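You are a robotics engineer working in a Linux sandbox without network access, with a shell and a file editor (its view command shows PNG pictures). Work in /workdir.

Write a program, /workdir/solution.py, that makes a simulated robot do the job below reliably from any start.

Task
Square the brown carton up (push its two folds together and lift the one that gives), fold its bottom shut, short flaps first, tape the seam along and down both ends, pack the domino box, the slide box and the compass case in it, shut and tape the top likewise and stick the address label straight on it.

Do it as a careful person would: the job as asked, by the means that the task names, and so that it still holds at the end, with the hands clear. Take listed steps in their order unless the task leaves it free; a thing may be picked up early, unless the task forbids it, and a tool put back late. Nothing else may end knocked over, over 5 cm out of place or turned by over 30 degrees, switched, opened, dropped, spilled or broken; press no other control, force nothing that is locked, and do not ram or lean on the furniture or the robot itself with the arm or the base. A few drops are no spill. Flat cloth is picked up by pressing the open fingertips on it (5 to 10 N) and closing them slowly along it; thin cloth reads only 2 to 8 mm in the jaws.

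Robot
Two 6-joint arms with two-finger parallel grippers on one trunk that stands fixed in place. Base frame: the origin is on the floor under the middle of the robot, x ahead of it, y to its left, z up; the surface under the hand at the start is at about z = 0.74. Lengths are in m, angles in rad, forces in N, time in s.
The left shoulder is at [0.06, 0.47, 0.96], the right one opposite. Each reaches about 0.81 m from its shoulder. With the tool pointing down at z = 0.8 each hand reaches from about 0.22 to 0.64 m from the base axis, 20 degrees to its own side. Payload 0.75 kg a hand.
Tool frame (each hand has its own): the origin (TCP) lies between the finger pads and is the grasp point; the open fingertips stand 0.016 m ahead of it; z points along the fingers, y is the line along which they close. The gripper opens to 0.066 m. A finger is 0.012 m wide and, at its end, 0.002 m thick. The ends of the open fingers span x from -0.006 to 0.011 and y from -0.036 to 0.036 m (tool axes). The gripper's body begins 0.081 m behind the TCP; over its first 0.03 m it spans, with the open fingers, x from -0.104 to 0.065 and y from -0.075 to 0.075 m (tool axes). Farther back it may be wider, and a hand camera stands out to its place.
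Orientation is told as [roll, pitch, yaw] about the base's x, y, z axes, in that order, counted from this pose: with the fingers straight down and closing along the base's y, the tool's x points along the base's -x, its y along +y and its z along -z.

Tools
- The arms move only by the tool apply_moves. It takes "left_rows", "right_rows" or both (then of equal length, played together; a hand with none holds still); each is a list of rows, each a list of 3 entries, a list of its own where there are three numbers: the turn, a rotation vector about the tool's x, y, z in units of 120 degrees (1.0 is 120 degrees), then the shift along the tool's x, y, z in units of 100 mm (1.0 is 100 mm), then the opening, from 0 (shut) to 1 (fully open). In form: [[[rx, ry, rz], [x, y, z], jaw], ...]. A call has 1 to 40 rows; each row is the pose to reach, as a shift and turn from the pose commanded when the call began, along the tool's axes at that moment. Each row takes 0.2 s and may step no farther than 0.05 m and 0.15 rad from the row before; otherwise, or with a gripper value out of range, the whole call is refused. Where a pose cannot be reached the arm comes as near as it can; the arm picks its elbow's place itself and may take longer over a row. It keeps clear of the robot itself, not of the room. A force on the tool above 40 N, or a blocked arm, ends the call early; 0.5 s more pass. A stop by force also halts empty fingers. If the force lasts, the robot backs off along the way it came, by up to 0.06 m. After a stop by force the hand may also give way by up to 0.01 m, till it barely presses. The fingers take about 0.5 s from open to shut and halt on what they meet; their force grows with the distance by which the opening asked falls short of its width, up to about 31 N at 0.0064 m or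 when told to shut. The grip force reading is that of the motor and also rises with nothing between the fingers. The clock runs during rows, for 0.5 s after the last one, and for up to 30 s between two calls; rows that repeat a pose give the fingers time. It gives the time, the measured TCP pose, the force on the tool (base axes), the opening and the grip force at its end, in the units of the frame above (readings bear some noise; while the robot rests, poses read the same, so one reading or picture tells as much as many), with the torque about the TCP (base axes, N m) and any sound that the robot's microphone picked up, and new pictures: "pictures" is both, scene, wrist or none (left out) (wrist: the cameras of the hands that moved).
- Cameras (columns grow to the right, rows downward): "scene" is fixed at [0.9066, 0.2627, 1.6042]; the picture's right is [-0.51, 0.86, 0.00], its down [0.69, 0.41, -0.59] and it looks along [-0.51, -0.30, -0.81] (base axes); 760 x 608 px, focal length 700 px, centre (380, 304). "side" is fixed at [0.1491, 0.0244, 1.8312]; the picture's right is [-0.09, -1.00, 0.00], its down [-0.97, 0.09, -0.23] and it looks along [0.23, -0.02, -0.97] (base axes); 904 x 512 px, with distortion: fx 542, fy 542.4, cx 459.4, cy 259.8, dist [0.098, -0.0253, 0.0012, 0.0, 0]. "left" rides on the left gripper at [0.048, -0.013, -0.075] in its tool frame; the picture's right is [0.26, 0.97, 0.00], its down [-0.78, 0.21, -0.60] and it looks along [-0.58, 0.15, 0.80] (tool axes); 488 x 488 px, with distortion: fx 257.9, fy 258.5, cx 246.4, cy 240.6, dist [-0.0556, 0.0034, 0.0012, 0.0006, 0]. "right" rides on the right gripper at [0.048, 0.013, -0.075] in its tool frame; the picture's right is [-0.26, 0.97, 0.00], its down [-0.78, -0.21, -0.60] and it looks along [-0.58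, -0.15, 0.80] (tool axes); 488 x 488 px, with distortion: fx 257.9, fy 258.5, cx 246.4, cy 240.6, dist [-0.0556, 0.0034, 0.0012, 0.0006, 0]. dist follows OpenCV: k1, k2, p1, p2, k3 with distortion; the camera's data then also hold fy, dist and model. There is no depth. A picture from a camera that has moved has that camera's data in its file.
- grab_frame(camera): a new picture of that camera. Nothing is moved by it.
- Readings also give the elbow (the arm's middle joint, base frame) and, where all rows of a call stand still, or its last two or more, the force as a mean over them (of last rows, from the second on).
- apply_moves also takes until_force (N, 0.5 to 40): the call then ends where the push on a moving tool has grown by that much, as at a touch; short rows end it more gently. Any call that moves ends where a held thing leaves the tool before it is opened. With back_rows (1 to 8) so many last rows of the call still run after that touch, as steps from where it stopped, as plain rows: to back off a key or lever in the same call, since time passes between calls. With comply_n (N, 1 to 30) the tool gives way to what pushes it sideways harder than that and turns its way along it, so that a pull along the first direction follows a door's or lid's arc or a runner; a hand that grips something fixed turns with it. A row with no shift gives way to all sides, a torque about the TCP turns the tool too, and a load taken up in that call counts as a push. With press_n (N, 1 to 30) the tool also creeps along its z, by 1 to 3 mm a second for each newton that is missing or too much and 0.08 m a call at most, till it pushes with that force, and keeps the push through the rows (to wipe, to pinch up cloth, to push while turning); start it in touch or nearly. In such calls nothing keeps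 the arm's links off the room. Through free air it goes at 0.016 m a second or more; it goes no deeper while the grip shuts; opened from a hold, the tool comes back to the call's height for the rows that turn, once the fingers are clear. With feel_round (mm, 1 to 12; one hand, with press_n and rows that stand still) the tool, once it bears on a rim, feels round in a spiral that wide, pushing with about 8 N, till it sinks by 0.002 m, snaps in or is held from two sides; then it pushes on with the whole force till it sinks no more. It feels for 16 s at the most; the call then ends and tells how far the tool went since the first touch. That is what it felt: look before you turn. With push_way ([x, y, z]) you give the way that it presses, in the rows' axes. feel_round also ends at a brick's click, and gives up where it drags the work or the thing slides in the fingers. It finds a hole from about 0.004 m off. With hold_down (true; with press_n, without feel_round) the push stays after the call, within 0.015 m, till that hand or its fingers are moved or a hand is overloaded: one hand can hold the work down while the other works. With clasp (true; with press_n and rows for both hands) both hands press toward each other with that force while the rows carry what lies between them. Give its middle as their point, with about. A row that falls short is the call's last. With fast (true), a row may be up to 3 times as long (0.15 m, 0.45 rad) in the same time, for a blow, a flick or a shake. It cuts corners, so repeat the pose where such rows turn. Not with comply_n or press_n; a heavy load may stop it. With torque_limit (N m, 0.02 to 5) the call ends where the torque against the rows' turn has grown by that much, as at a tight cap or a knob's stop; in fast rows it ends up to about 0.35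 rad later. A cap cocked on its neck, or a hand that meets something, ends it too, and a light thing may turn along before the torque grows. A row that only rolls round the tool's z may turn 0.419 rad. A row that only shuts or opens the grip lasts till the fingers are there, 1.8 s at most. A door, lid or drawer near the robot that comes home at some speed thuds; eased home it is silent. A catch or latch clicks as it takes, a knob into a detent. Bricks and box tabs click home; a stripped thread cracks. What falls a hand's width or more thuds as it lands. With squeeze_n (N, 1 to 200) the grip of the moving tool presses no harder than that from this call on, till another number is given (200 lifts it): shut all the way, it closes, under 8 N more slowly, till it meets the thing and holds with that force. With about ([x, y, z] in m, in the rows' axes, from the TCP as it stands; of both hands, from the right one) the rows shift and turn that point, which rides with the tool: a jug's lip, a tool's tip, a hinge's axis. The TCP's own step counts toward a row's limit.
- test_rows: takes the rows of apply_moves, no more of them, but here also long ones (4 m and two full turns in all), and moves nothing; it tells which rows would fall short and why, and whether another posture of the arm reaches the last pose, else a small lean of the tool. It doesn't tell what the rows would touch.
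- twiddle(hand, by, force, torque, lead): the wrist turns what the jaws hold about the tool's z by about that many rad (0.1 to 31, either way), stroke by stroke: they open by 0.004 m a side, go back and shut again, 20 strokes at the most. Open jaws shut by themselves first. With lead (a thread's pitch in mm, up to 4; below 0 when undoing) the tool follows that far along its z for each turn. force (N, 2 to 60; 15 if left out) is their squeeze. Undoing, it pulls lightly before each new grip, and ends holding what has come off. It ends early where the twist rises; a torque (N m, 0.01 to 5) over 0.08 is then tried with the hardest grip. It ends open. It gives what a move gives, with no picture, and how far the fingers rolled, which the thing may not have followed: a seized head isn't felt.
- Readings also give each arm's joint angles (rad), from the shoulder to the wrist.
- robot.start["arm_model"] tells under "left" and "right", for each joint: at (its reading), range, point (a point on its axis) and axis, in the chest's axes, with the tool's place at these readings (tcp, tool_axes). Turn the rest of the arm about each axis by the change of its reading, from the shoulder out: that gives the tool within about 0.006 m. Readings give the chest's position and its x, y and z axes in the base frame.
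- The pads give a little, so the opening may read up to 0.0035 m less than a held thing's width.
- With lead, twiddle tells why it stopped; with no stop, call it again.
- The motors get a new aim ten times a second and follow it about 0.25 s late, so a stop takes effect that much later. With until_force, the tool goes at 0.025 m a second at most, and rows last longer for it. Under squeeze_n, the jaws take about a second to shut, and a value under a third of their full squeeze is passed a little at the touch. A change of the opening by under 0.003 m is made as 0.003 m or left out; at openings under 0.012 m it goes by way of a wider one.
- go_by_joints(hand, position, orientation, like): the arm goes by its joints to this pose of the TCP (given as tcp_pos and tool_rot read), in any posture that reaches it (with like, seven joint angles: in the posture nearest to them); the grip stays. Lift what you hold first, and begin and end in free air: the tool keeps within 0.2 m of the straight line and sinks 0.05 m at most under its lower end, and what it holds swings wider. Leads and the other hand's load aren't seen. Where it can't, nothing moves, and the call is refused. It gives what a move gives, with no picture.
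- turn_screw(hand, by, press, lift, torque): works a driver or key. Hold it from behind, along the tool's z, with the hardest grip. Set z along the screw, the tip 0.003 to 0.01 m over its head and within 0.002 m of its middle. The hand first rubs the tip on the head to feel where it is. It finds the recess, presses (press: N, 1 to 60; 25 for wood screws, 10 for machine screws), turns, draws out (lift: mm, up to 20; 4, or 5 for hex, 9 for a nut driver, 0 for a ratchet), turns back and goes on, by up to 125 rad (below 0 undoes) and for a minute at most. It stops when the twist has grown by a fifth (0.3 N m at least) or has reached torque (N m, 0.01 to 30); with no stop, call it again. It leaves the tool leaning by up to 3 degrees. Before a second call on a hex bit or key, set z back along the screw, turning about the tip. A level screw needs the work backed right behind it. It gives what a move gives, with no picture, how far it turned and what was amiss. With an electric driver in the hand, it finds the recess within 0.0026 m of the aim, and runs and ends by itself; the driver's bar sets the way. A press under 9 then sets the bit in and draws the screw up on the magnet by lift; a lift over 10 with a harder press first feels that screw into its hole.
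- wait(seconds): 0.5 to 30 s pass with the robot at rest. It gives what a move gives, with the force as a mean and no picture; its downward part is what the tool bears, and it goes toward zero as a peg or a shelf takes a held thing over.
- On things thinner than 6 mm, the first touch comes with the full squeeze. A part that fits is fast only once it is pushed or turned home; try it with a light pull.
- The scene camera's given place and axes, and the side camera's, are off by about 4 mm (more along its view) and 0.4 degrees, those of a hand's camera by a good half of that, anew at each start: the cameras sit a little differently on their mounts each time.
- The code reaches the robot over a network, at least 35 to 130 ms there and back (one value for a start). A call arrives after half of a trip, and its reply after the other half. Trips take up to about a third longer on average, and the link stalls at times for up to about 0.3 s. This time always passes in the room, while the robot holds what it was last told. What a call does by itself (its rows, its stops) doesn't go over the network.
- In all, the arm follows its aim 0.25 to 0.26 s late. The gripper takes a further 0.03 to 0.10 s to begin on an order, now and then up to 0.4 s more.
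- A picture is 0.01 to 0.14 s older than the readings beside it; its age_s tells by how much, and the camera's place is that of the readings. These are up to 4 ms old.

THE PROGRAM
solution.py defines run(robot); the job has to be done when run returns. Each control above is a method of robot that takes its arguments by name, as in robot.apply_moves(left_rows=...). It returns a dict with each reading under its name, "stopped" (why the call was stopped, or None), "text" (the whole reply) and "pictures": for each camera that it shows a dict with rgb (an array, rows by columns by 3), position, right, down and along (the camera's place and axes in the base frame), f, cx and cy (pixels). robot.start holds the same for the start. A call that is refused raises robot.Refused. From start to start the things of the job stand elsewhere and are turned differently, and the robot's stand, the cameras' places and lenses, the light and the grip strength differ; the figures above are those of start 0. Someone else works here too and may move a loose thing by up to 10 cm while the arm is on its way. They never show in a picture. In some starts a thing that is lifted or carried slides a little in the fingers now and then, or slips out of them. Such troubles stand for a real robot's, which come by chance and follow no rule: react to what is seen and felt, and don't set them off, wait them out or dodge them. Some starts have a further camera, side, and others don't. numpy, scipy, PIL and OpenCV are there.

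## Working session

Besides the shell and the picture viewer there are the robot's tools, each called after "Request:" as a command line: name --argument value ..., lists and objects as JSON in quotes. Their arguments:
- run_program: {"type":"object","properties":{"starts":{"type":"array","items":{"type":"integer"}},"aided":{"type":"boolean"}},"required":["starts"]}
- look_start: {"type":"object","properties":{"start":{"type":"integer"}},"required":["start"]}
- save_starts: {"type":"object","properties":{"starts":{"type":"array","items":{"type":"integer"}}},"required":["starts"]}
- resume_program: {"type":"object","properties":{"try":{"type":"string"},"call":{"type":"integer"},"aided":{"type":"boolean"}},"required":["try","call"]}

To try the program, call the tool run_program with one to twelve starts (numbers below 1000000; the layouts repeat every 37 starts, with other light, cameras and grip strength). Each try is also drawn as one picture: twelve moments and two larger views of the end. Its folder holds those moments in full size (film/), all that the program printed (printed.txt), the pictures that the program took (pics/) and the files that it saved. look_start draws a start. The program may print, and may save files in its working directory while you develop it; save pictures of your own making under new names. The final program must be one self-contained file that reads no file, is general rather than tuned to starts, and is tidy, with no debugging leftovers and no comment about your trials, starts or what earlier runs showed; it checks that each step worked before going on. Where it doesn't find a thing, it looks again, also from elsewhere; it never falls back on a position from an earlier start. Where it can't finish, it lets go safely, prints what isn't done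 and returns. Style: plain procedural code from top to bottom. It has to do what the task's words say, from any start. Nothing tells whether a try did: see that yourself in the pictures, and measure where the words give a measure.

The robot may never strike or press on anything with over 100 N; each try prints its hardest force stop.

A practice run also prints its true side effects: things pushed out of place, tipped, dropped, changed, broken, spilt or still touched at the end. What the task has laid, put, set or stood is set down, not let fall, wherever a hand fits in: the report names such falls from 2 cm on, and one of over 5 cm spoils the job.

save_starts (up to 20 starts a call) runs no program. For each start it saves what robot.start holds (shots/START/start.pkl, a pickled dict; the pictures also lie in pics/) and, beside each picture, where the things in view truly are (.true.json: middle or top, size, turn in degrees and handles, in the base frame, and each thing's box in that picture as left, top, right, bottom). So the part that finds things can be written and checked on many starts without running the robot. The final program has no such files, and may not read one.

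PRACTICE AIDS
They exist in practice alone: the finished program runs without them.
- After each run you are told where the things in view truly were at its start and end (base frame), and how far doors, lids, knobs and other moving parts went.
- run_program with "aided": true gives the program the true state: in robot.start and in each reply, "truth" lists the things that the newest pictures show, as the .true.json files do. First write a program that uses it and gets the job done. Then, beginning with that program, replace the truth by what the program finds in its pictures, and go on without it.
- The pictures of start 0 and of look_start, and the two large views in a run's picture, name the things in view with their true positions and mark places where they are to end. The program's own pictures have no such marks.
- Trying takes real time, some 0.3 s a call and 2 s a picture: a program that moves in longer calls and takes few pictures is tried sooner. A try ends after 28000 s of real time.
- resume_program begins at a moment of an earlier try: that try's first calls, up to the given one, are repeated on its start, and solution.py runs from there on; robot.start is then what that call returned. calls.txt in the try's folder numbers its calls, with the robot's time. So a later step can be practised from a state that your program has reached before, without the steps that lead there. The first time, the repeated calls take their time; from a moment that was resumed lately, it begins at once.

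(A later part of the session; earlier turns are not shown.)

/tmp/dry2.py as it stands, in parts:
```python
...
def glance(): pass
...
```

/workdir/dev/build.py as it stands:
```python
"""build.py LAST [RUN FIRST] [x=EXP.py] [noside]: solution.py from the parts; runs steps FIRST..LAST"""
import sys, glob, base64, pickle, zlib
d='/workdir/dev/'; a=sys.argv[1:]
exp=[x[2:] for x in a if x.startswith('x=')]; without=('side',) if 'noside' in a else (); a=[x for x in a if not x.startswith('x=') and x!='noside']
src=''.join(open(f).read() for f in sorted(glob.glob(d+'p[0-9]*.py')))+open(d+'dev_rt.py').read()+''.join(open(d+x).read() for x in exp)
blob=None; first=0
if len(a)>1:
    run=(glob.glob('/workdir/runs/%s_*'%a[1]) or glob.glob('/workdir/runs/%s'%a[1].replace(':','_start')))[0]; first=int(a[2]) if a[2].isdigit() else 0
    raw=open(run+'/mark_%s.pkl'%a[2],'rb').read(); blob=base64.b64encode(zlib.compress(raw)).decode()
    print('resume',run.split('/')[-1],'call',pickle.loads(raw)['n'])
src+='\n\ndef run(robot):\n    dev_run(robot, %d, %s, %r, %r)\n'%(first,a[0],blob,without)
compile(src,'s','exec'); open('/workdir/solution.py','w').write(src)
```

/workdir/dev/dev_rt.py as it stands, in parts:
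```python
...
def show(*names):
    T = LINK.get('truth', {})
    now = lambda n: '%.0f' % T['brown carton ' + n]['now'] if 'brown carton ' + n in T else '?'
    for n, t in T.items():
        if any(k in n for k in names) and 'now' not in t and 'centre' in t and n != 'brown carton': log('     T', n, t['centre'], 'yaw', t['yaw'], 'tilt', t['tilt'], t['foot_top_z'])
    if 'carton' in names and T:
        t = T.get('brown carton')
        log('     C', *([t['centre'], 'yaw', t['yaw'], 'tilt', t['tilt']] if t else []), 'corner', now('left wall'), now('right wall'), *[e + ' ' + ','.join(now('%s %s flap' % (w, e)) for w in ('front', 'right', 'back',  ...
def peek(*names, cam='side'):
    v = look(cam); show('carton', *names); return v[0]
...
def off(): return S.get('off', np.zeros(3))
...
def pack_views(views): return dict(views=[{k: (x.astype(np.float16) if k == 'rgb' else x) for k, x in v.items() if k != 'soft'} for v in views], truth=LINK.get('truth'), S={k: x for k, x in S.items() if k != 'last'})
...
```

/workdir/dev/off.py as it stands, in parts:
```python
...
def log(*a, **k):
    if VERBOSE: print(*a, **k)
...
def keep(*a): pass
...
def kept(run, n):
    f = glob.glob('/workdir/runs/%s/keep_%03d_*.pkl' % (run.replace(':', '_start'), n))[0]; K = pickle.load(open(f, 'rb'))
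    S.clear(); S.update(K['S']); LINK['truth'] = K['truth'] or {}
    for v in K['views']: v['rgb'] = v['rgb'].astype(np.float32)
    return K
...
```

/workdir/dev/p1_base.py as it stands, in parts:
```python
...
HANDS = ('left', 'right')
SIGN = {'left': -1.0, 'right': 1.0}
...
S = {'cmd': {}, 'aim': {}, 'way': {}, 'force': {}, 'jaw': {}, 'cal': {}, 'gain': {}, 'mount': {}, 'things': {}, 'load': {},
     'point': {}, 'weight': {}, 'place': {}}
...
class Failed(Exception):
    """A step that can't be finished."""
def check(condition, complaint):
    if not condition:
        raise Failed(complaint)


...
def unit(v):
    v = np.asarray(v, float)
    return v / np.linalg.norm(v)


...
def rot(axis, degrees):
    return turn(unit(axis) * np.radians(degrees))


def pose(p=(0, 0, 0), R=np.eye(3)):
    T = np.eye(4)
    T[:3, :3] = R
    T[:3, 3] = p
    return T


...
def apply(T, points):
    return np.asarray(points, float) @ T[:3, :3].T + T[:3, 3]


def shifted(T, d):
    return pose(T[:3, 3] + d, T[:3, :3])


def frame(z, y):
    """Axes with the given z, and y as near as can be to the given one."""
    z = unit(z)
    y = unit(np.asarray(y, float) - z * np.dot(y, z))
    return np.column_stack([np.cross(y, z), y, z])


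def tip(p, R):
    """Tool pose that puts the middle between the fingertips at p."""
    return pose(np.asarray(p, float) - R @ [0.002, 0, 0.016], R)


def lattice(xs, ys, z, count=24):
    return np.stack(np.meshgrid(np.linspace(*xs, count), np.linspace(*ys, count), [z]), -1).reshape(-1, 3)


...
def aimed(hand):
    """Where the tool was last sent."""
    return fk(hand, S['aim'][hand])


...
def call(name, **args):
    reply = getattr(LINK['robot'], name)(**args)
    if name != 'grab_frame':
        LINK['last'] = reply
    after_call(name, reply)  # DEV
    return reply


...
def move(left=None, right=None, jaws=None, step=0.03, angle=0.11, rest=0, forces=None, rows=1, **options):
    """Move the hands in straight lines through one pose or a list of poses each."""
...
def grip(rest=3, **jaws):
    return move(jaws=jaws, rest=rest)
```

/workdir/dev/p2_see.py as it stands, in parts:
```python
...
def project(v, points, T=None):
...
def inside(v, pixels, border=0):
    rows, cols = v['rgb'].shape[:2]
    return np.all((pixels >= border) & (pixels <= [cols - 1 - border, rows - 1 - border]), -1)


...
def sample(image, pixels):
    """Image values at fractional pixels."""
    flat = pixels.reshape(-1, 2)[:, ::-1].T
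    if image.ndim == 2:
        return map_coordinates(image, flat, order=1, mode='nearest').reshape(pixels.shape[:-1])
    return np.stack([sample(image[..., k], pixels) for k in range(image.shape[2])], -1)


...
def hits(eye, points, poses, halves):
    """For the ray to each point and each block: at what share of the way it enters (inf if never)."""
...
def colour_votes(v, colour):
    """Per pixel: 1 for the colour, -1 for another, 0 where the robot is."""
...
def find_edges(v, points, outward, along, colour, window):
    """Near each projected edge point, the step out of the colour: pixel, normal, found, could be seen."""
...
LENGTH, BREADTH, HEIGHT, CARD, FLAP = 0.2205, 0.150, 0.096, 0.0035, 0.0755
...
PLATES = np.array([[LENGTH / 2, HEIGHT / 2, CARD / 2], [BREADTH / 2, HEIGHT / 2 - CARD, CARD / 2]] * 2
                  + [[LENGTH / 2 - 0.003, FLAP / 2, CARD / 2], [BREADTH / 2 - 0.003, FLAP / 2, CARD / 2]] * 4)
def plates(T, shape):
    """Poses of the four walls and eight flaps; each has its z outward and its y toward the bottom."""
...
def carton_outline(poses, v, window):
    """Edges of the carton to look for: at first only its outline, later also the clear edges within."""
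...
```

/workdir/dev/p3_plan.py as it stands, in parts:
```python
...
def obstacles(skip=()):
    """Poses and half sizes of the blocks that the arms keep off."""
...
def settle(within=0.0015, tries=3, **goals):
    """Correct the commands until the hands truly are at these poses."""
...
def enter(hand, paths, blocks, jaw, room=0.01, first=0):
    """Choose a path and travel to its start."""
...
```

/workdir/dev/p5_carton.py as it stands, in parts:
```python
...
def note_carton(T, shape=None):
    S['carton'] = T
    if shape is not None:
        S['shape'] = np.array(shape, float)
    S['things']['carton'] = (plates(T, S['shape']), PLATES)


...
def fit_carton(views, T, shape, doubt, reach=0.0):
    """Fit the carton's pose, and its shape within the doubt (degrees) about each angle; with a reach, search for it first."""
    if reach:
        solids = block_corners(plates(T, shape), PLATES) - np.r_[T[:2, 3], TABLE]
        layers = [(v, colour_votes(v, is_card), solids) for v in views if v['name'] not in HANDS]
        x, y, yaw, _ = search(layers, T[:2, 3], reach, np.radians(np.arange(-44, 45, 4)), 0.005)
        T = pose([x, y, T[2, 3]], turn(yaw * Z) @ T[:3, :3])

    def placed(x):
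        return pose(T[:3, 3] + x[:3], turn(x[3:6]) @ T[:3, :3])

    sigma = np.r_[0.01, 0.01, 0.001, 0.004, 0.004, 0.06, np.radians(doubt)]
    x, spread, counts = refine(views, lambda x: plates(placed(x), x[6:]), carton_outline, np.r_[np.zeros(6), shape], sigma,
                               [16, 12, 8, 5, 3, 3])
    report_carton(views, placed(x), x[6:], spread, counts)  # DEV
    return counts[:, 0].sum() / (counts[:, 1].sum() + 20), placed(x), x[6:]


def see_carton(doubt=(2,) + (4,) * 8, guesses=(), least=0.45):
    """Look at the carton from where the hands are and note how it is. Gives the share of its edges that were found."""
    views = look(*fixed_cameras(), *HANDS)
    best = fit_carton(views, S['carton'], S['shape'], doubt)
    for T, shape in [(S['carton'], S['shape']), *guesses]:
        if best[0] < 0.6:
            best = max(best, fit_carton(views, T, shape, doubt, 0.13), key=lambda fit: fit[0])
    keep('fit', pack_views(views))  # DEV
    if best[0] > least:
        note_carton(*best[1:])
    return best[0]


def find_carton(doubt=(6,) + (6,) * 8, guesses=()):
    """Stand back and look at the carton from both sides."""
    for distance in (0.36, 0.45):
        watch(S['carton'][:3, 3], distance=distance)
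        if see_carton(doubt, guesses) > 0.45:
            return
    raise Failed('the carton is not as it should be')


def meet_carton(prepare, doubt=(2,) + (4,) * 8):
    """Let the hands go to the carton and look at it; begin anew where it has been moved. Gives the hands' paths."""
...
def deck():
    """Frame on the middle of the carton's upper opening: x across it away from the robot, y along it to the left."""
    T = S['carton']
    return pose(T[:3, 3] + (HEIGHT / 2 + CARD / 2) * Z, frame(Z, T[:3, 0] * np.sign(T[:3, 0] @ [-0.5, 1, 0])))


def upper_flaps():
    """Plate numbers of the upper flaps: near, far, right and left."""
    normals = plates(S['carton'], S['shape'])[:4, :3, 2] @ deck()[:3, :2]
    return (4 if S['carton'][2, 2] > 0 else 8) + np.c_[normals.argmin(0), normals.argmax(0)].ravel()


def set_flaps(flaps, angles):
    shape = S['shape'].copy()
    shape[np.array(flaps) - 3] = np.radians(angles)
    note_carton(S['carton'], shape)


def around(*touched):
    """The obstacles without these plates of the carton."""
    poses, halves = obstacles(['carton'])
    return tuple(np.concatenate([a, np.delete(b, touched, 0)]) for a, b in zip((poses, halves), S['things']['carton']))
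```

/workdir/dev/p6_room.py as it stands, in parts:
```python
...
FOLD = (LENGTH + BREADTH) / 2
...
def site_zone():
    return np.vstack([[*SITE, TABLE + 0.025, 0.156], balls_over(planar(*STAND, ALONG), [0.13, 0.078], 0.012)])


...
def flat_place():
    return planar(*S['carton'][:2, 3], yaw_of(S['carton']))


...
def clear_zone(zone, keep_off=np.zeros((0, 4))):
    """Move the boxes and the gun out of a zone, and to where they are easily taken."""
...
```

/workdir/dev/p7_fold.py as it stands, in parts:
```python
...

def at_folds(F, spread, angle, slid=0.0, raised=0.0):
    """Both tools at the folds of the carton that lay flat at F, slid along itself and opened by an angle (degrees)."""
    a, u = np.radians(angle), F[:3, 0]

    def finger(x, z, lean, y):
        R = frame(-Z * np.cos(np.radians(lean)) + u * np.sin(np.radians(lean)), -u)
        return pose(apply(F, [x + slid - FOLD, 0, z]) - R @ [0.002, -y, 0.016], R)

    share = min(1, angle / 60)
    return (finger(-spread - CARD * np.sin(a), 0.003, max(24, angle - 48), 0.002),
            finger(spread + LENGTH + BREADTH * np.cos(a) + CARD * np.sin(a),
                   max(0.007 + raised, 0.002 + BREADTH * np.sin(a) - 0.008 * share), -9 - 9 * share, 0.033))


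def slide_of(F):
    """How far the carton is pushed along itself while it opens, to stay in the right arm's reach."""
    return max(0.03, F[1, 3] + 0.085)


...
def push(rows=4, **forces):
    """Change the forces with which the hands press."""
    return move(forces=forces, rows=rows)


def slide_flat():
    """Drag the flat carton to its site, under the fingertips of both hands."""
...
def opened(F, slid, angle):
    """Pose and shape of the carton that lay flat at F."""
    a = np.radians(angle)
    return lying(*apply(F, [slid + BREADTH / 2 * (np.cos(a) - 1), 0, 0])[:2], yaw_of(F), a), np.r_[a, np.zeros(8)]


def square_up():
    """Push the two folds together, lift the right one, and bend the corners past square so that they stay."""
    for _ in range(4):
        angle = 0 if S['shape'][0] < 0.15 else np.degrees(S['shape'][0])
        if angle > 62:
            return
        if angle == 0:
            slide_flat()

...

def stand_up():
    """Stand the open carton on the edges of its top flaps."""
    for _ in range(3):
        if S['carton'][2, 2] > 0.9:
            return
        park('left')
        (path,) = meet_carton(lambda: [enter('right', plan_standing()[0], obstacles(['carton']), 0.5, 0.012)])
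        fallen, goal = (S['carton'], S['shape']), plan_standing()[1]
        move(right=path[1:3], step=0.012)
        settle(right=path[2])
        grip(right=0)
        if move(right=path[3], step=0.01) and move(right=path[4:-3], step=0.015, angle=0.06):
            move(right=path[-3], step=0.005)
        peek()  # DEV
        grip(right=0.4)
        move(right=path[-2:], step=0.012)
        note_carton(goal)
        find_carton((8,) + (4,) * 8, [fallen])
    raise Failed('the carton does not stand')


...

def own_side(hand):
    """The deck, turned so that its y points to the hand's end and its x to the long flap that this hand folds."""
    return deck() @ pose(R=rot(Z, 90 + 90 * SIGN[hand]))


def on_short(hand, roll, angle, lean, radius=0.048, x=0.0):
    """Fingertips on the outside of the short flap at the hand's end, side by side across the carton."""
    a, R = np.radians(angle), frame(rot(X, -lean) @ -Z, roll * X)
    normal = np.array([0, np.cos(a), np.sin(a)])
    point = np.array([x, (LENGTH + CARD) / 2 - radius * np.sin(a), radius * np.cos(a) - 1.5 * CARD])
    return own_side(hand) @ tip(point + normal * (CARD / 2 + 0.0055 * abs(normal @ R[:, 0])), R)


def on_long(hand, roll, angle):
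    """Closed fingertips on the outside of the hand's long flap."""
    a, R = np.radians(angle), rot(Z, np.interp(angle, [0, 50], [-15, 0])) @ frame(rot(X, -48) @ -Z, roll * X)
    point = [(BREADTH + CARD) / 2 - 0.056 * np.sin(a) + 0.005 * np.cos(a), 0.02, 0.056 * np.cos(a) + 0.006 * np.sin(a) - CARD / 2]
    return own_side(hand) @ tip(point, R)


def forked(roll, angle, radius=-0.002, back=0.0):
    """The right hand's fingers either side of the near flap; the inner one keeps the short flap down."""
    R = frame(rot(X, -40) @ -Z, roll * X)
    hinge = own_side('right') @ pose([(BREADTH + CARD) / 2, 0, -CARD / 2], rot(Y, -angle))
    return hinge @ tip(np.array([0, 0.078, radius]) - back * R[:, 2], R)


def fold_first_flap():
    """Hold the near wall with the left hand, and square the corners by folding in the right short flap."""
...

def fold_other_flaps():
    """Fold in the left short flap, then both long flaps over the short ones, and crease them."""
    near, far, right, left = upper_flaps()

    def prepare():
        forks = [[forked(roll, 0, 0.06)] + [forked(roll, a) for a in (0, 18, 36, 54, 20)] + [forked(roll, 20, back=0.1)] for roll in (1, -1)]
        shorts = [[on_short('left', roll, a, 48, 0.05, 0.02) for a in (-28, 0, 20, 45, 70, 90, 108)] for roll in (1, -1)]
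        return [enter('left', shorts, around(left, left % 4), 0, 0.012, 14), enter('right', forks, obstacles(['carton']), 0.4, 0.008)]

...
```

View /workdir/tmp/a.png

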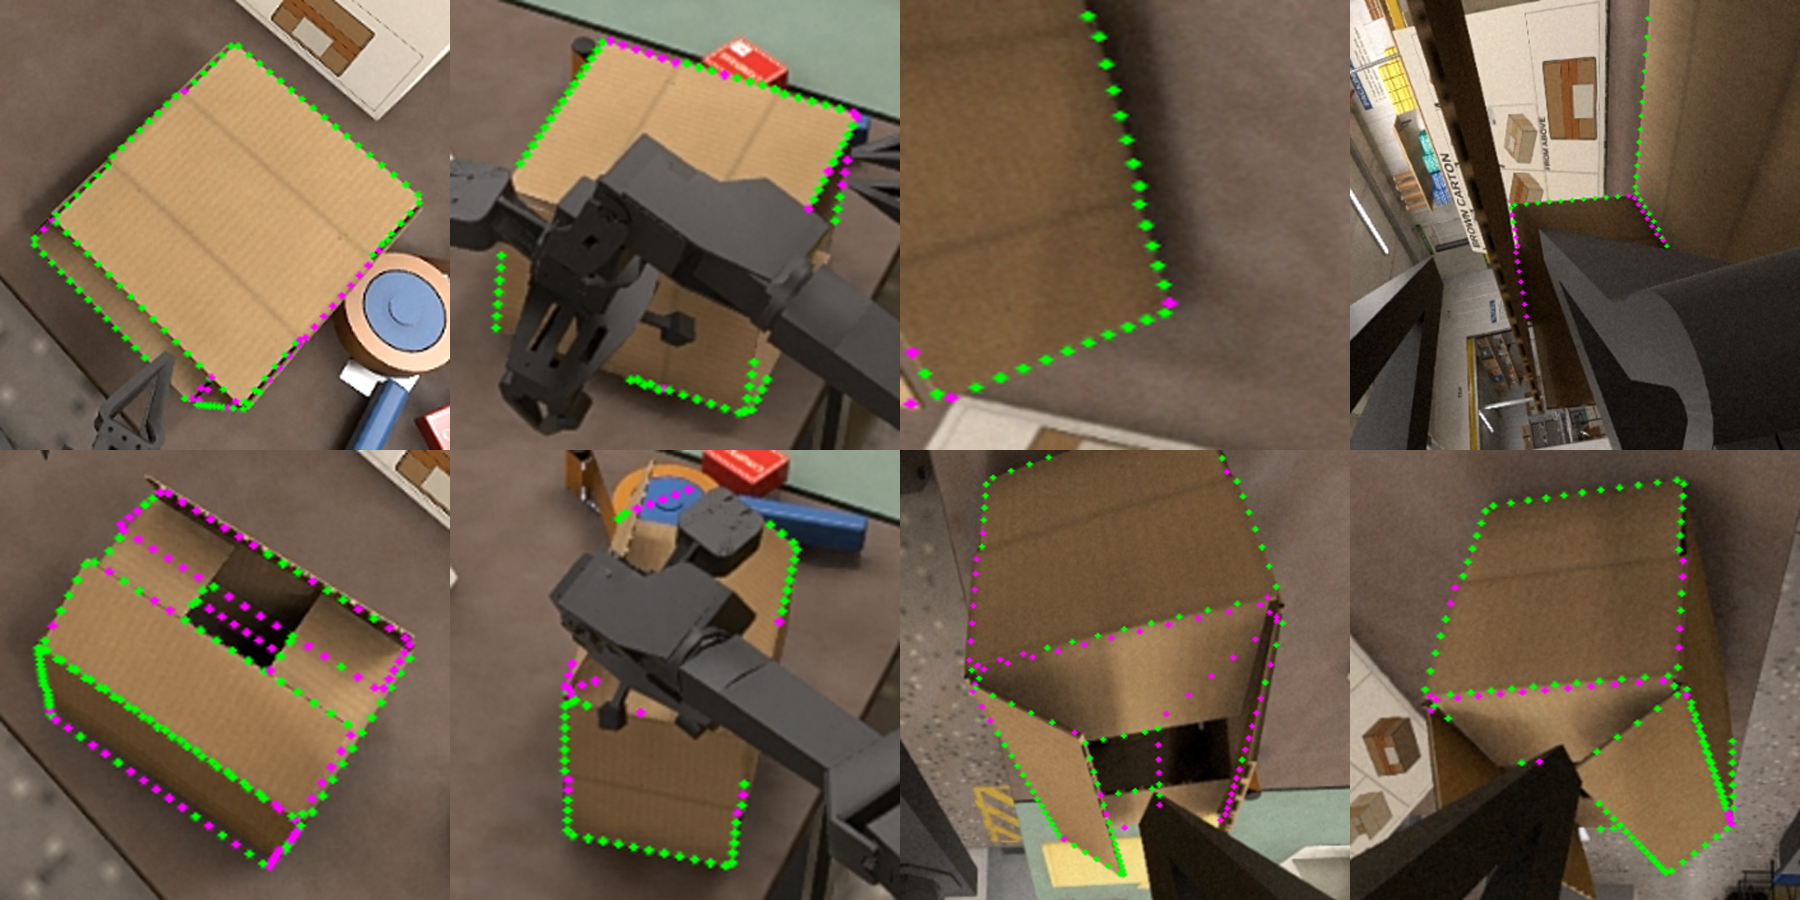

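```bash
cd /workdir/dev; python3 - <<'E'
p='p7_fold.py'; s=open(p).read()
a=s.index("def at_folds"); b=s.index("def slide_of")
s=s[:a]+'''def at_folds(F, spread, angle, slid=0.0, depth=None):
    """Both tools at the folds of the carton that lay flat at F, slid along itself and opened by an angle (degrees).

    The right hand's outer fingertip is on the fold, or on the wall at a depth below it.
    """
    a, u = np.radians(angle), F[:3, 0]

    def finger(x, z, lean, y):
        R = frame(-Z * np.cos(np.radians(lean)) + u * np.sin(np.radians(lean)), -u)
        return pose(apply(F, [x + slid - FOLD, 0, z]) - R @ [0.002, -y, 0.016], R)

    x, z, share = spread + LENGTH + BREADTH * np.cos(a) + CARD * np.sin(a), BREADTH * np.sin(a), min(1, angle / 60)
    return (finger(-spread - CARD * np.sin(a), 0.003, max(24, angle - 48), 0.002),
            finger(x, max(0.007, z + 0.002 - 0.008 * share), -9 - 9 * share, 0.033) if depth is None
            else finger(x - depth / np.tan(max(a, np.radians(65))), z + 2 * CARD - depth, -25, 0.033))


'''+s[b:]
a=s.index("def square_up"); b=s.index("def stand_up")
s=s[:a]+'''def open_folds(F, first, last, slide, depth):
    """Push the folds together from one angle to another, the harder the flatter the carton still is."""
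    for low, high, force in ((0, 15, 14), (15, 28, 13), (28, 45, 7), (45, 65, 3), (65, 90, 2)):
        angles = np.linspace(max(low, first), min(high, last), 5)[1:]
        if first < high and low < last:
            way = [at_folds(F, 0, a, slide * np.clip((a - 15) / 55, 0, 1), depth) for a in angles]
            move(*map(list, zip(*way)), step=0.008, forces={'left': force * F[:3, 0], 'right': -force * F[:3, 0]})
            peek()  # DEV


def square_up():
    """Push the two folds together and lift the right one; then bend the corners past square so that they stay."""
    for _ in range(6):
        angle = 0 if S['shape'][0] < 0.15 else np.degrees(S['shape'][0])
        depth = 0.02 if angle > 25 else None
        if angle > 66:
            return
        if angle == 0:
            slide_flat()

        def laid():
            return flat_place() @ pose([BREADTH / 2 * (1 - np.cos(S['shape'][0])), 0, 0])

        def prepare():
            left, right = at_folds(laid(), 0.009, angle, 0, depth)
            away = 0.02 * laid()[:3, 0] * (angle > 25)
            return [enter(hand, [[shifted(T, 0.06 * Z + way), shifted(T, 0.017 * Z + way / 2), T]], obstacles(['table', 'carton']), jaw, 0.008)
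                    for hand, T, way, jaw in zip(HANDS, (left, right), (0 * away, away), (0, 1))]

        paths = meet_carton(prepare, np.r_[3 * (angle > 0), np.zeros(8)])
        F = laid()
        u, slide = F[:3, 0], slide_of(F) * (depth is None)
        for k, step, within in ((1, 0.015, 0.001), (2, 0.006, 0.0007)):
            move(*(path[k] for path in paths), step=step)
            settle(within, **{hand: path[k] for hand, path in zip(HANDS, paths)})
        for force in (3, 14) if angle < 15 else (2,):
            move(*at_folds(F, 0, angle, 0, depth), step=0.004, rows=5, forces={'left': force * u, 'right': -force * u})
        open_folds(F, angle, 90 if depth else 80, slide, depth)
        if depth:
            move(right=at_folds(F, 0, 90, 0, 0.028)[1], forces={'right': -10 * Z - 2 * u}, rows=5)
        else:
            move(right=[at_folds(F, (80 - a) / 1500, a, slide)[1] for a in (70, 60, 50)], forces={'right': np.zeros(3)}, step=0.012)
        peek()  # DEV
        move(left=shifted(aimed('left'), 0.02 * Z - 0.025 * u), forces={'left': np.zeros(3)}, step=0.01)
        move(left=shifted(aimed('left'), 0.14 * Z - 0.06 * u))
        for angles, force in (((97, 104, 110), 10), ((117, 124, 132), 5), ((120, 108, 96), 0)) if depth else ():
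            move(right=[at_folds(F, 0, a, 0, 0.028)[1] for a in angles], step=0.008, forces={'right': -force * Z})
            peek()  # DEV
        move(right=shifted(aimed('right'), 0.02 * u + 0.05 * Z), step=0.01)
        note_carton(*opened(F, slide, 79 if depth else 48))
        find_carton((12,) + (2,) * 8, [opened(F, slide / 2, a) for a in (2, 25, 55, 100)])
    raise Failed('the carton does not stay open')


'''+s[b:]
a=s.index("def own_side"); b=s.index("def on_short")
s=s[:a]+'''def own_side(hand):
    """The deck, turned so that its y points to the hand's end."""
    return deck() @ pose(R=rot(Z, 90 + 90 * SIGN[hand]))


'''+s[b:]
a=s.index("def on_long"); b=s.index("def forked")
s=s[:a]+'''def on_long(hand, roll, angle):
    """Closed fingertips on the outside of a long flap: the near one for the left hand, the far one for the right."""
    a, R = np.radians(angle), rot(Z, np.interp(angle, [0, 50], [15, 0])) @ frame(rot(X, -48) @ -Z, roll * X)
    point = [0.056 * np.sin(a) - 0.005 * np.cos(a) - (BREADTH + CARD) / 2, 0.02, 0.056 * np.cos(a) + 0.006 * np.sin(a) - CARD / 2]
    return own_side(hand) @ tip(point, R)


'''+s[b:]
a=s.index("def fold_other_flaps")
s=s[:a]+'''def reach_long_flap(hand, flap):
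    """Bring a hand's fingertips over the outside of its long flap; gives their way down to the shut flap."""
    angles = np.linspace(np.degrees(S['shape'][flap - 3]) - 26, 90, 9)
    return enter(hand, [[on_long(hand, roll, a) for a in angles] for roll in (1, -1)], around(flap, flap % 4), 0, 0.008, 14)


def fold_second_flap():
    """Fold in the left short flap, and the near long flap over both short ones."""
    near, far, right, left = upper_flaps()

    def prepare():
        forks = [[forked(roll, 0, 0.06)] + [forked(roll, a) for a in (0, 18, 36, 54)] + [forked(roll, 54, back=0.09)] for roll in (1, -1)]
        shorts = [[on_short('left', roll, a, 48, 0.05, 0.02) for a in (-28, 0, 20, 45, 70, 90, 108)] for roll in (1, -1)]
        return [enter('left', shorts, around(left, left % 4), 0, 0.012, 14), enter('right', forks, obstacles(['carton']), 0.4, 0.008)]

    short, fork = meet_carton(prepare, (3,) + (8,) * 8)
    move(right=fork[1], step=0.01)
    grip(right=0)
    move(left=short[1:], step=0.006)
    peek()  # DEV
    move(right=fork[2:5], step=0.006, angle=0.05)
    peek()  # DEV
    move(left=[short[-2], shifted(short[-2], 0.06 * Z + 0.06 * deck()[:3, 1])], step=0.012)
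    set_flaps([near, right, left], [50, 90, 90])
    see_carton((2,) + (6,) * 8)
    path = reach_long_flap('left', near)
    move(left=path[1:5], step=0.006)
    peek()  # DEV
    grip(right=0.2)
    move(right=fork[5], step=0.008)
    peek()  # DEV
    move(left=path[5:], step=0.006)


def fold_last_flap():
    """Fold the far long flap while the left hand holds the near one down, and crease both."""
    near, far, right, left = upper_flaps()
    push(left=-15 * Z)
    set_flaps([near], [90])
    see_carton((2,) + (6,) * 8)
    path = reach_long_flap('right', far)
    move(right=path[1:5], step=0.006)
    peek()  # DEV
    move(right=path[5:], step=0.006)
    push(right=-10 * Z, left=-10 * Z)
    peek()  # DEV
    call('wait', seconds=10)
    move(*(shifted(aimed(hand), 0.07 * Z - 0.03 * SIGN[hand] * Y) for hand in HANDS), forces={hand: np.zeros(3) for hand in HANDS}, step=0.01)
    set_flaps([near, far], [53, 53])


def shut_flaps():
    glance()
    clear_zone(site_zone())
    for _ in range(5):
        near, far, right, left = np.degrees(S['shape'][upper_flaps() - 3])
        if near > 38:
            check(min(right, left) > 70, 'a short flap is not under the long one')
            if far > 38:
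                return
            (path,) = meet_carton(lambda: [reach_long_flap('left', upper_flaps()[0])])
            move(left=path[1:], step=0.006)
            fold_last_flap()
        elif right > 45:
            fold_second_flap()
            fold_last_flap()
        else:
            fold_first_flap()
        find_carton((4,) + (6,) * 8, flaps=True)
    raise Failed('the flaps do not stay folded')
'''
open(p,'w').write(s)
p='p5_carton.py'; s=open(p).read()
s=s.replace('''def see_carton(doubt=(2,) + (4,) * 8, guesses=(), least=0.45):''','''def read_flaps(views):
    """Try all angles for each upper flap, and note those at which its edges are best borne out."""
    def support(flap, angle):
        poses, total = plates(S['carton'], np.where(np.arange(9) == flap - 3, np.radians(angle), S['shape'])), 0
        for v in views:
            body, *edges, colour = carton_outline(poses, v, 4)
            own = (body == flap) & (np.abs(edges[0][:, 1] + np.sign(7.5 - flap) * FLAP / 2) > 0.015)
            local, outward, along = (a[own] @ poses[flap, :3, :3].T for a in edges)
            pixels, _, found, shown = find_edges(v, local + poses[flap, :3, 3], outward, along, colour, 4)
            miss = np.linalg.norm(pixels - project(v, local + poses[flap, :3, 3]), axis=1)
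            total += np.sum(found * np.exp(-(miss / 3) ** 2)) - 0.3 * shown.sum()
        return total

    for flap in upper_flaps():
        known = np.degrees(S['shape'][flap - 3])
        scores = {angle: support(flap, angle) for angle in np.arange(-21, 100, 3)}
        log('   flap', flap, '%.0f:%.0f' % (known, support(flap, known)), *['%d:%.0f' % (a, scores[a]) for a in sorted(scores, key=scores.get)[:-4:-1]])  # DEV
        if max(scores.values()) > support(flap, known) + 6:
            set_flaps([flap], [max(scores, key=scores.get)])


def see_carton(doubt=(2,) + (4,) * 8, guesses=(), flaps=False):''')
s=s.replace('''    keep('fit', pack_views(views))  # DEV
    if best[0] > least:
''','''    keep('fit', pack_views(views))  # DEV
    if flaps and best[0] > 0.25:
        note_carton(*best[1:])
        read_flaps(views)
        best = fit_carton(views, S['carton'], S['shape'], doubt)
    if best[0] > 0.4:
''')
s=s.replace("guesses=()):\n    \"\"\"Stand","guesses=(), flaps=False):\n    \"\"\"Stand").replace("if see_carton(doubt, guesses) > 0.45:","if see_carton(doubt, guesses, flaps) > 0.4:")
open(p,'w').write(s)
E
cat > /tmp/a1.py <<'E'
exec(open('/workdir/dev/off.py').read())
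for run,n in (('065:1',272),('065:1',211),('065:1',188),('064:9',138),('064:9',197)):
    try: K=kept(run,n)
    except IndexError: print(os.listdir('/workdir/runs/064_start9')); continue
    V=K['views']; t0=time.time(); show('carton')
    sh,T,shape=max((fit_carton(V,S['carton'],S['shape'],(4,)+(6,)*8,r) for r in (0,0.13)),key=lambda f:f[0]); note_carton(T,shape)
    read_flaps(V); fit_carton(V,S['carton'],S['shape'],(4,)+(6,)*8); print(time.time()-t0)
E
python3 /tmp/a1.py 2>&1 | cut -c1-400
```

```text
     C [0.346, 0.016, 0.864] yaw -77.0 tilt 90 corner 88 88 bottom 51,86,21,88 top ?,1,?,1
  FIT [0.332 0.014 0.863] yaw -83 94,51,86,61,88,0,2,-1,-1 0.10 17/144 10/77 15/117 12/163 err [-89 -19  -3] dev [17  3 15]
  FIT [0.419 0.033 0.864] yaw -77 89,53,88,55,88,-0,2,-3,-0 0.63 100/173 44/63 82/135 106/136 err [-1 -1 -2] dev [15  3 12]
   flap 4 53:44 54:38 51:36 57:22
   flap 6 55:-1 18:3 90:2 93:2
   flap 5 88:5 90:4 87:4 84:1
   flap 7 88:3 87:3 90:3 84:1
  FIT [0.419 0.033 0.864] yaw -77 89,53,88,56,88,-0,1,-3,-0 0.62 104/172 43/63 73/135 105/136 err [-1 -1 -2] dev [15  3 12]
5.629125356674194
     C [0.275, 0.001, 0.86] yaw -90.0 tilt 88 corner 79 79 bottom 0,-0,0,0 top 0,?,?,-0
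  FIT [ 0.349 -0.012  0.863] yaw -89 79,1,1,2,2,1,1,-5,-1 0.48 46/75 73/156 16/42 20/27 err [3 0 2] dev [3 1 3]
  FIT [ 0.349 -0.012  0.863] yaw -89 79,1,1,2,2,1,1,-5,-1 0.48 46/75 73/156 16/42 20/27 err [3 0 2] dev [3 1 3]
   flap 4 1:9 0:8 3:2 -6:0
   flap 6 2:24 3:20 0:18 -3:8
   flap 5 1:6 0:6 3:5 -3:3
   flap 7 2:9 3:9 0:8 -3:1
  FIT [ 0.349 -0.012  0.863] yaw -89 79,1,0,2,-2,1,-2,-5,-1 0.47 49/75 63/155 26/54 19/27 err [3 0 1] dev [3 1 2]
5.226721286773682
     C [0.275, 0.001, 0.86] yaw -90.0 tilt 88 corner 79 79 bottom 0,-0,0,0 top 0,0,?,-0
  FIT [ 0.348 -0.012  0.863] yaw -89 78,-2,-0,1,2,2,0,2,-1 0.53 52/101 45/91 51/93 98/160 err [2 0 2] dev [3 1 3]
  FIT [ 0.348 -0.012  0.863] yaw -89 78,-2,-0,1,2,1,-0,2,-1 0.50 49/102 41/91 50/93 95/161 err [1 0 2] dev [3 1 3]
   flap 4 -2:9 0:18 3:9 -3:7
   flap 6 1:24 3:19 0:15 24:-1
   flap 5 -0:12 -3:13 0:13 3:5
   flap 7 2:13 3:13 0:10 -3:5
  FIT [ 0.348 -0.012  0.863] yaw -89 78,-2,0,1,2,2,0,2,-1 0.53 54/101 43/91 55/94 97/161 err [1 0 2] dev [3 1 2]
5.591307640075684
['keep_191_fit.pkl', 'log.txt', 'film', 'mark_4.pkl', 'mark_3.pkl', 'keep_066_fit.pkl', 'calls.txt', 'keep_081_fit.pkl', 'solution.py', 'keep_210_fit.pkl', 'keep_119_fit.pkl', 'keep_146_fit.pkl', 'keep_204_fit.pkl', 'keep_178_fit.pkl', 'keep_125_fit.pkl', 'printed.txt', 'mark_5.pkl', 'keep_167_fit.pkl', 'pics', 'mark_2.pkl', 'keep_075_fit.pkl', 'keep_139_fit.pkl', 'film.png', 'keep_060_things.pkl'
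['keep_191_fit.pkl', 'log.txt', 'film', 'mark_4.pkl', 'mark_3.pkl', 'keep_066_fit.pkl', 'calls.txt', 'keep_081_fit.pkl', 'solution.py', 'keep_210_fit.pkl', 'keep_119_fit.pkl', 'keep_146_fit.pkl', 'keep_204_fit.pkl', 'keep_178_fit.pkl', 'keep_125_fit.pkl', 'printed.txt', 'mark_5.pkl', 'keep_167_fit.pkl', 'pics', 'mark_2.pkl', 'keep_075_fit.pkl', 'keep_139_fit.pkl', 'film.png', 'keep_060_things.pkl'
```

```bash
cd /workdir/dev; python3 - <<'E'
p='p5_carton.py'; s=open(p).read()
a=s.index("def read_flaps"); b=s.index("def see_carton")
s=s[:a]+'''def flap_support(v, votes, poses, flap):
    """How well a picture bears a flap out: by its edges, and by card where it is and nothing else would be."""
    T, eye = poses[flap], v['T'][:3, 3]
    body, *edges, colour = carton_outline(poses, v, 4)
    own = (body == flap) & (np.abs(edges[0][:, 1] + np.sign(7.5 - flap) * FLAP / 2) > 0.015)
    local, outward, along = (a[own] @ T[:3, :3].T for a in edges)
    pixels, _, found, shown = find_edges(v, local + T[:3, 3], outward, along, colour, 4)
    miss = np.linalg.norm(pixels - project(v, local + T[:3, 3]), axis=1)
    face = apply(T, lattice((-1, 1), (-1, 1), 0, 10) * (PLATES[flap] - 0.005))
    others, pixels = hits(eye, face, np.delete(poses, flap, 0), np.delete(PLATES, flap, 0)).min(1), project(v, face)
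    card = sample(votes, pixels) * inside(v, pixels) * (others > 1)
    area = np.where(np.isinf(others), card, np.minimum(card, 0)).sum() * abs(unit(eye - T[:3, 3]) @ T[:3, 2])
    return np.sum(found * np.exp(-(miss / 3) ** 2)) - 0.3 * shown.sum() + area


def read_flaps(views):
    """Try all angles for each upper flap, and note those that the pictures bear out best."""
    votes = [colour_votes(v, is_card) for v in views]
    for flap in upper_flaps():
        angles, scores = np.r_[np.degrees(S['shape'][flap - 3]), -20:100:4], []
        for angle in angles:
            poses = plates(S['carton'], np.where(np.arange(9) == flap - 3, np.radians(angle), S['shape']))
            scores.append(sum(flap_support(v, seen, poses, flap) for v, seen in zip(views, votes)))
        log('   flap', flap, *['%d:%.0f' % (angles[k], scores[k]) for k in [0, *np.argsort(scores)[:-4:-1]]])  # DEV
        if max(scores) > scores[0] + 6:
            set_flaps([flap], [angles[np.argmax(scores)]])


'''+s[b:]
s=s.replace("sigma = np.r_[0.01, 0.01, 0.001, 0.004, 0.004, 0.06,","sigma = np.r_[0.01, 0.01, 0.0015, 0.008, 0.008, 0.06,")
open(p,'w').write(s)
E
sed -i "s/('065:1',211),('065:1',188),('064:9',138),('064:9',197)/('065:1',211),('065:1',236),('064:9',167),('064:9',210)/" /tmp/a1.py; python3 /tmp/a1.py 2>&1 | cut -c1-130
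```

```text
     C [0.346, 0.016, 0.864] yaw -77.0 tilt 90 corner 88 88 bottom 51,86,21,88 top ?,1,?,1
  FIT [0.332 0.014 0.863] yaw -83 94,51,86,62,89,0,2,-1,-1 0.11 19/145 9/79 14/116 13/163 err [-89 -19  -3] dev [17  3 15]
  FIT [0.419 0.033 0.864] yaw -77 89,53,88,55,88,-0,1,-3,-0 0.61 101/173 44/63 73/135 105/136 err [-1 -1 -2] dev [15  3 12]
   flap 4 52:96 52:96 52:92 56:79
   flap 6 55:-25 20:4 24:1 16:-2
   flap 5 87:32 87:32 88:31 84:22
   flap 7 88:36 88:36 88:34 96:34
  FIT [0.419 0.033 0.864] yaw -77 89,53,88,17,88,0,1,-4,0 0.69 127/183 46/56 85/127 115/156 err [2 0 0] dev [2 1 1]
4.350488901138306
     C [0.275, 0.001, 0.86] yaw -90.0 tilt 88 corner 79 79 bottom 0,-0,0,0 top 0,?,?,-0
  FIT [ 0.349 -0.012  0.863] yaw -89 79,1,1,2,3,1,-3,-5,-1 0.49 47/77 72/157 17/41 23/27 err [3 0 1] dev [3 1 2]
  FIT [ 0.349 -0.012  0.863] yaw -89 79,1,1,2,3,1,-3,-5,-1 0.49 47/77 72/157 17/41 23/27 err [3 0 1] dev [3 1 2]
   flap 4 0:11 0:11 0:9 4:-2
   flap 6 2:84 2:84 0:82 4:70
   flap 5 0:52 0:52 0:52 -4:49
   flap 7 2:54 0:56 2:54 4:50
  FIT [ 0.349 -0.012  0.862] yaw -89 79,1,0,2,-2,1,-2,-4,-1 0.47 50/78 62/153 23/53 19/27 err [3 0 1] dev [3 1 2]
4.227320432662964
     C [0.287, -0.016, 0.86] yaw -90.0 tilt 88 corner 90 90 bottom 1,68,0,0 top -2,0,?,0
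  FIT [ 0.361 -0.014  0.862] yaw -90 90,3,70,0,1,-0,-0,-2,0 0.53 84/157 70/120 27/41 18/36 err [1 0 0] dev [2 1 2]
  FIT [ 0.361 -0.014  0.862] yaw -90 90,3,70,0,1,-0,-0,-2,0 0.53 84/157 70/120 27/41 18/36 err [1 0 0] dev [2 1 2]
   flap 4 3:9 -8:11 -12:10 3:9
   flap 6 0:85 0:87 0:85 -4:59
   flap 5 70:58 70:58 68:55 72:52
   flap 7 0:108 0:108 4:104 0:102
  FIT [ 0.361 -0.014  0.862] yaw -90 90,4,69,-0,1,-1,-0,-2,0 0.57 82/157 75/117 30/42 25/36 err [1 0 0] dev [2 1 1]
4.453577518463135
     C [0.289, -0.013, 0.864] yaw -89.0 tilt 90 corner 93 93 bottom -1,6,0,0 top -1,-0,?,0
  FIT [ 0.364 -0.008  0.865] yaw -89 93,2,76,1,-1,-1,0,1,-0 0.50 60/131 99/185 25/42 30/52 err [ 1  4 -3] dev [ 3 28 24]
  FIT [ 0.364 -0.007  0.865] yaw -89 93,2,76,1,-1,-1,-0,-3,-0 0.50 67/133 96/185 25/42 29/52 err [ 1  4 -4] dev [ 3 28 24]
   flap 4 2:15 2:15 0:8 4:7
   flap 6 0:99 0:100 0:99 4:73
   flap 5 75:-61 8:45 4:37 12:34
   flap 7 0:48 0:48 0:38 4:38
  FIT [ 0.363 -0.007  0.864] yaw -90 93,2,8,0,-0,-1,2,-6,-0 0.55 79/140 98/174 27/38 29/51 err [1 0 0] dev [3 1 1]
4.588527679443359
     C [0.372, 0.028, 0.864] yaw -105.0 tilt 90 corner 60 60 bottom 18,41,-22,-7 top 4,-0,?,-1
  FIT [ 0.362 -0.003  0.864] yaw -90 95,52,90,53,90,-1,-2,-5,-3 0.05 9/166 8/171 20/226 7/221 err [-72  10 -12] dev [41 73 25]
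  FIT [ 0.442 -0.074  0.864] yaw -45 94,47,88,56,90,2,-0,-5,-1 0.19 21/143 24/134 15/146 44/99 err [ 12 -69 -13] dev [116 110  25]
   flap 4 47:51 47:51 48:50 44:42
   flap 6 55:-28 -20:84 -16:69 -12:60
   flap 5 88:-11 24:35 28:31 20:22
   flap 7 90:55 40:61 36:60 44:57
  FIT [ 0.442 -0.074  0.862] yaw -45 103,45,26,-24,90,1,1,-5,-2 0.20 27/159 36/147 16/168 53/156 err [ 20 -67  -8] dev [112 148  3
4.390056371688843
```

```bash
cd /workdir/dev; python3 build.py 7; python3 /tmp/dry2.py n 9 0 2>&1 | tail -5 | cut -c1-250
```

```text
9 ok t=838 cpu 12 l-turn_over:-0.02
0 ok t=883 cpu 13 l-turn_over:-0.02
```

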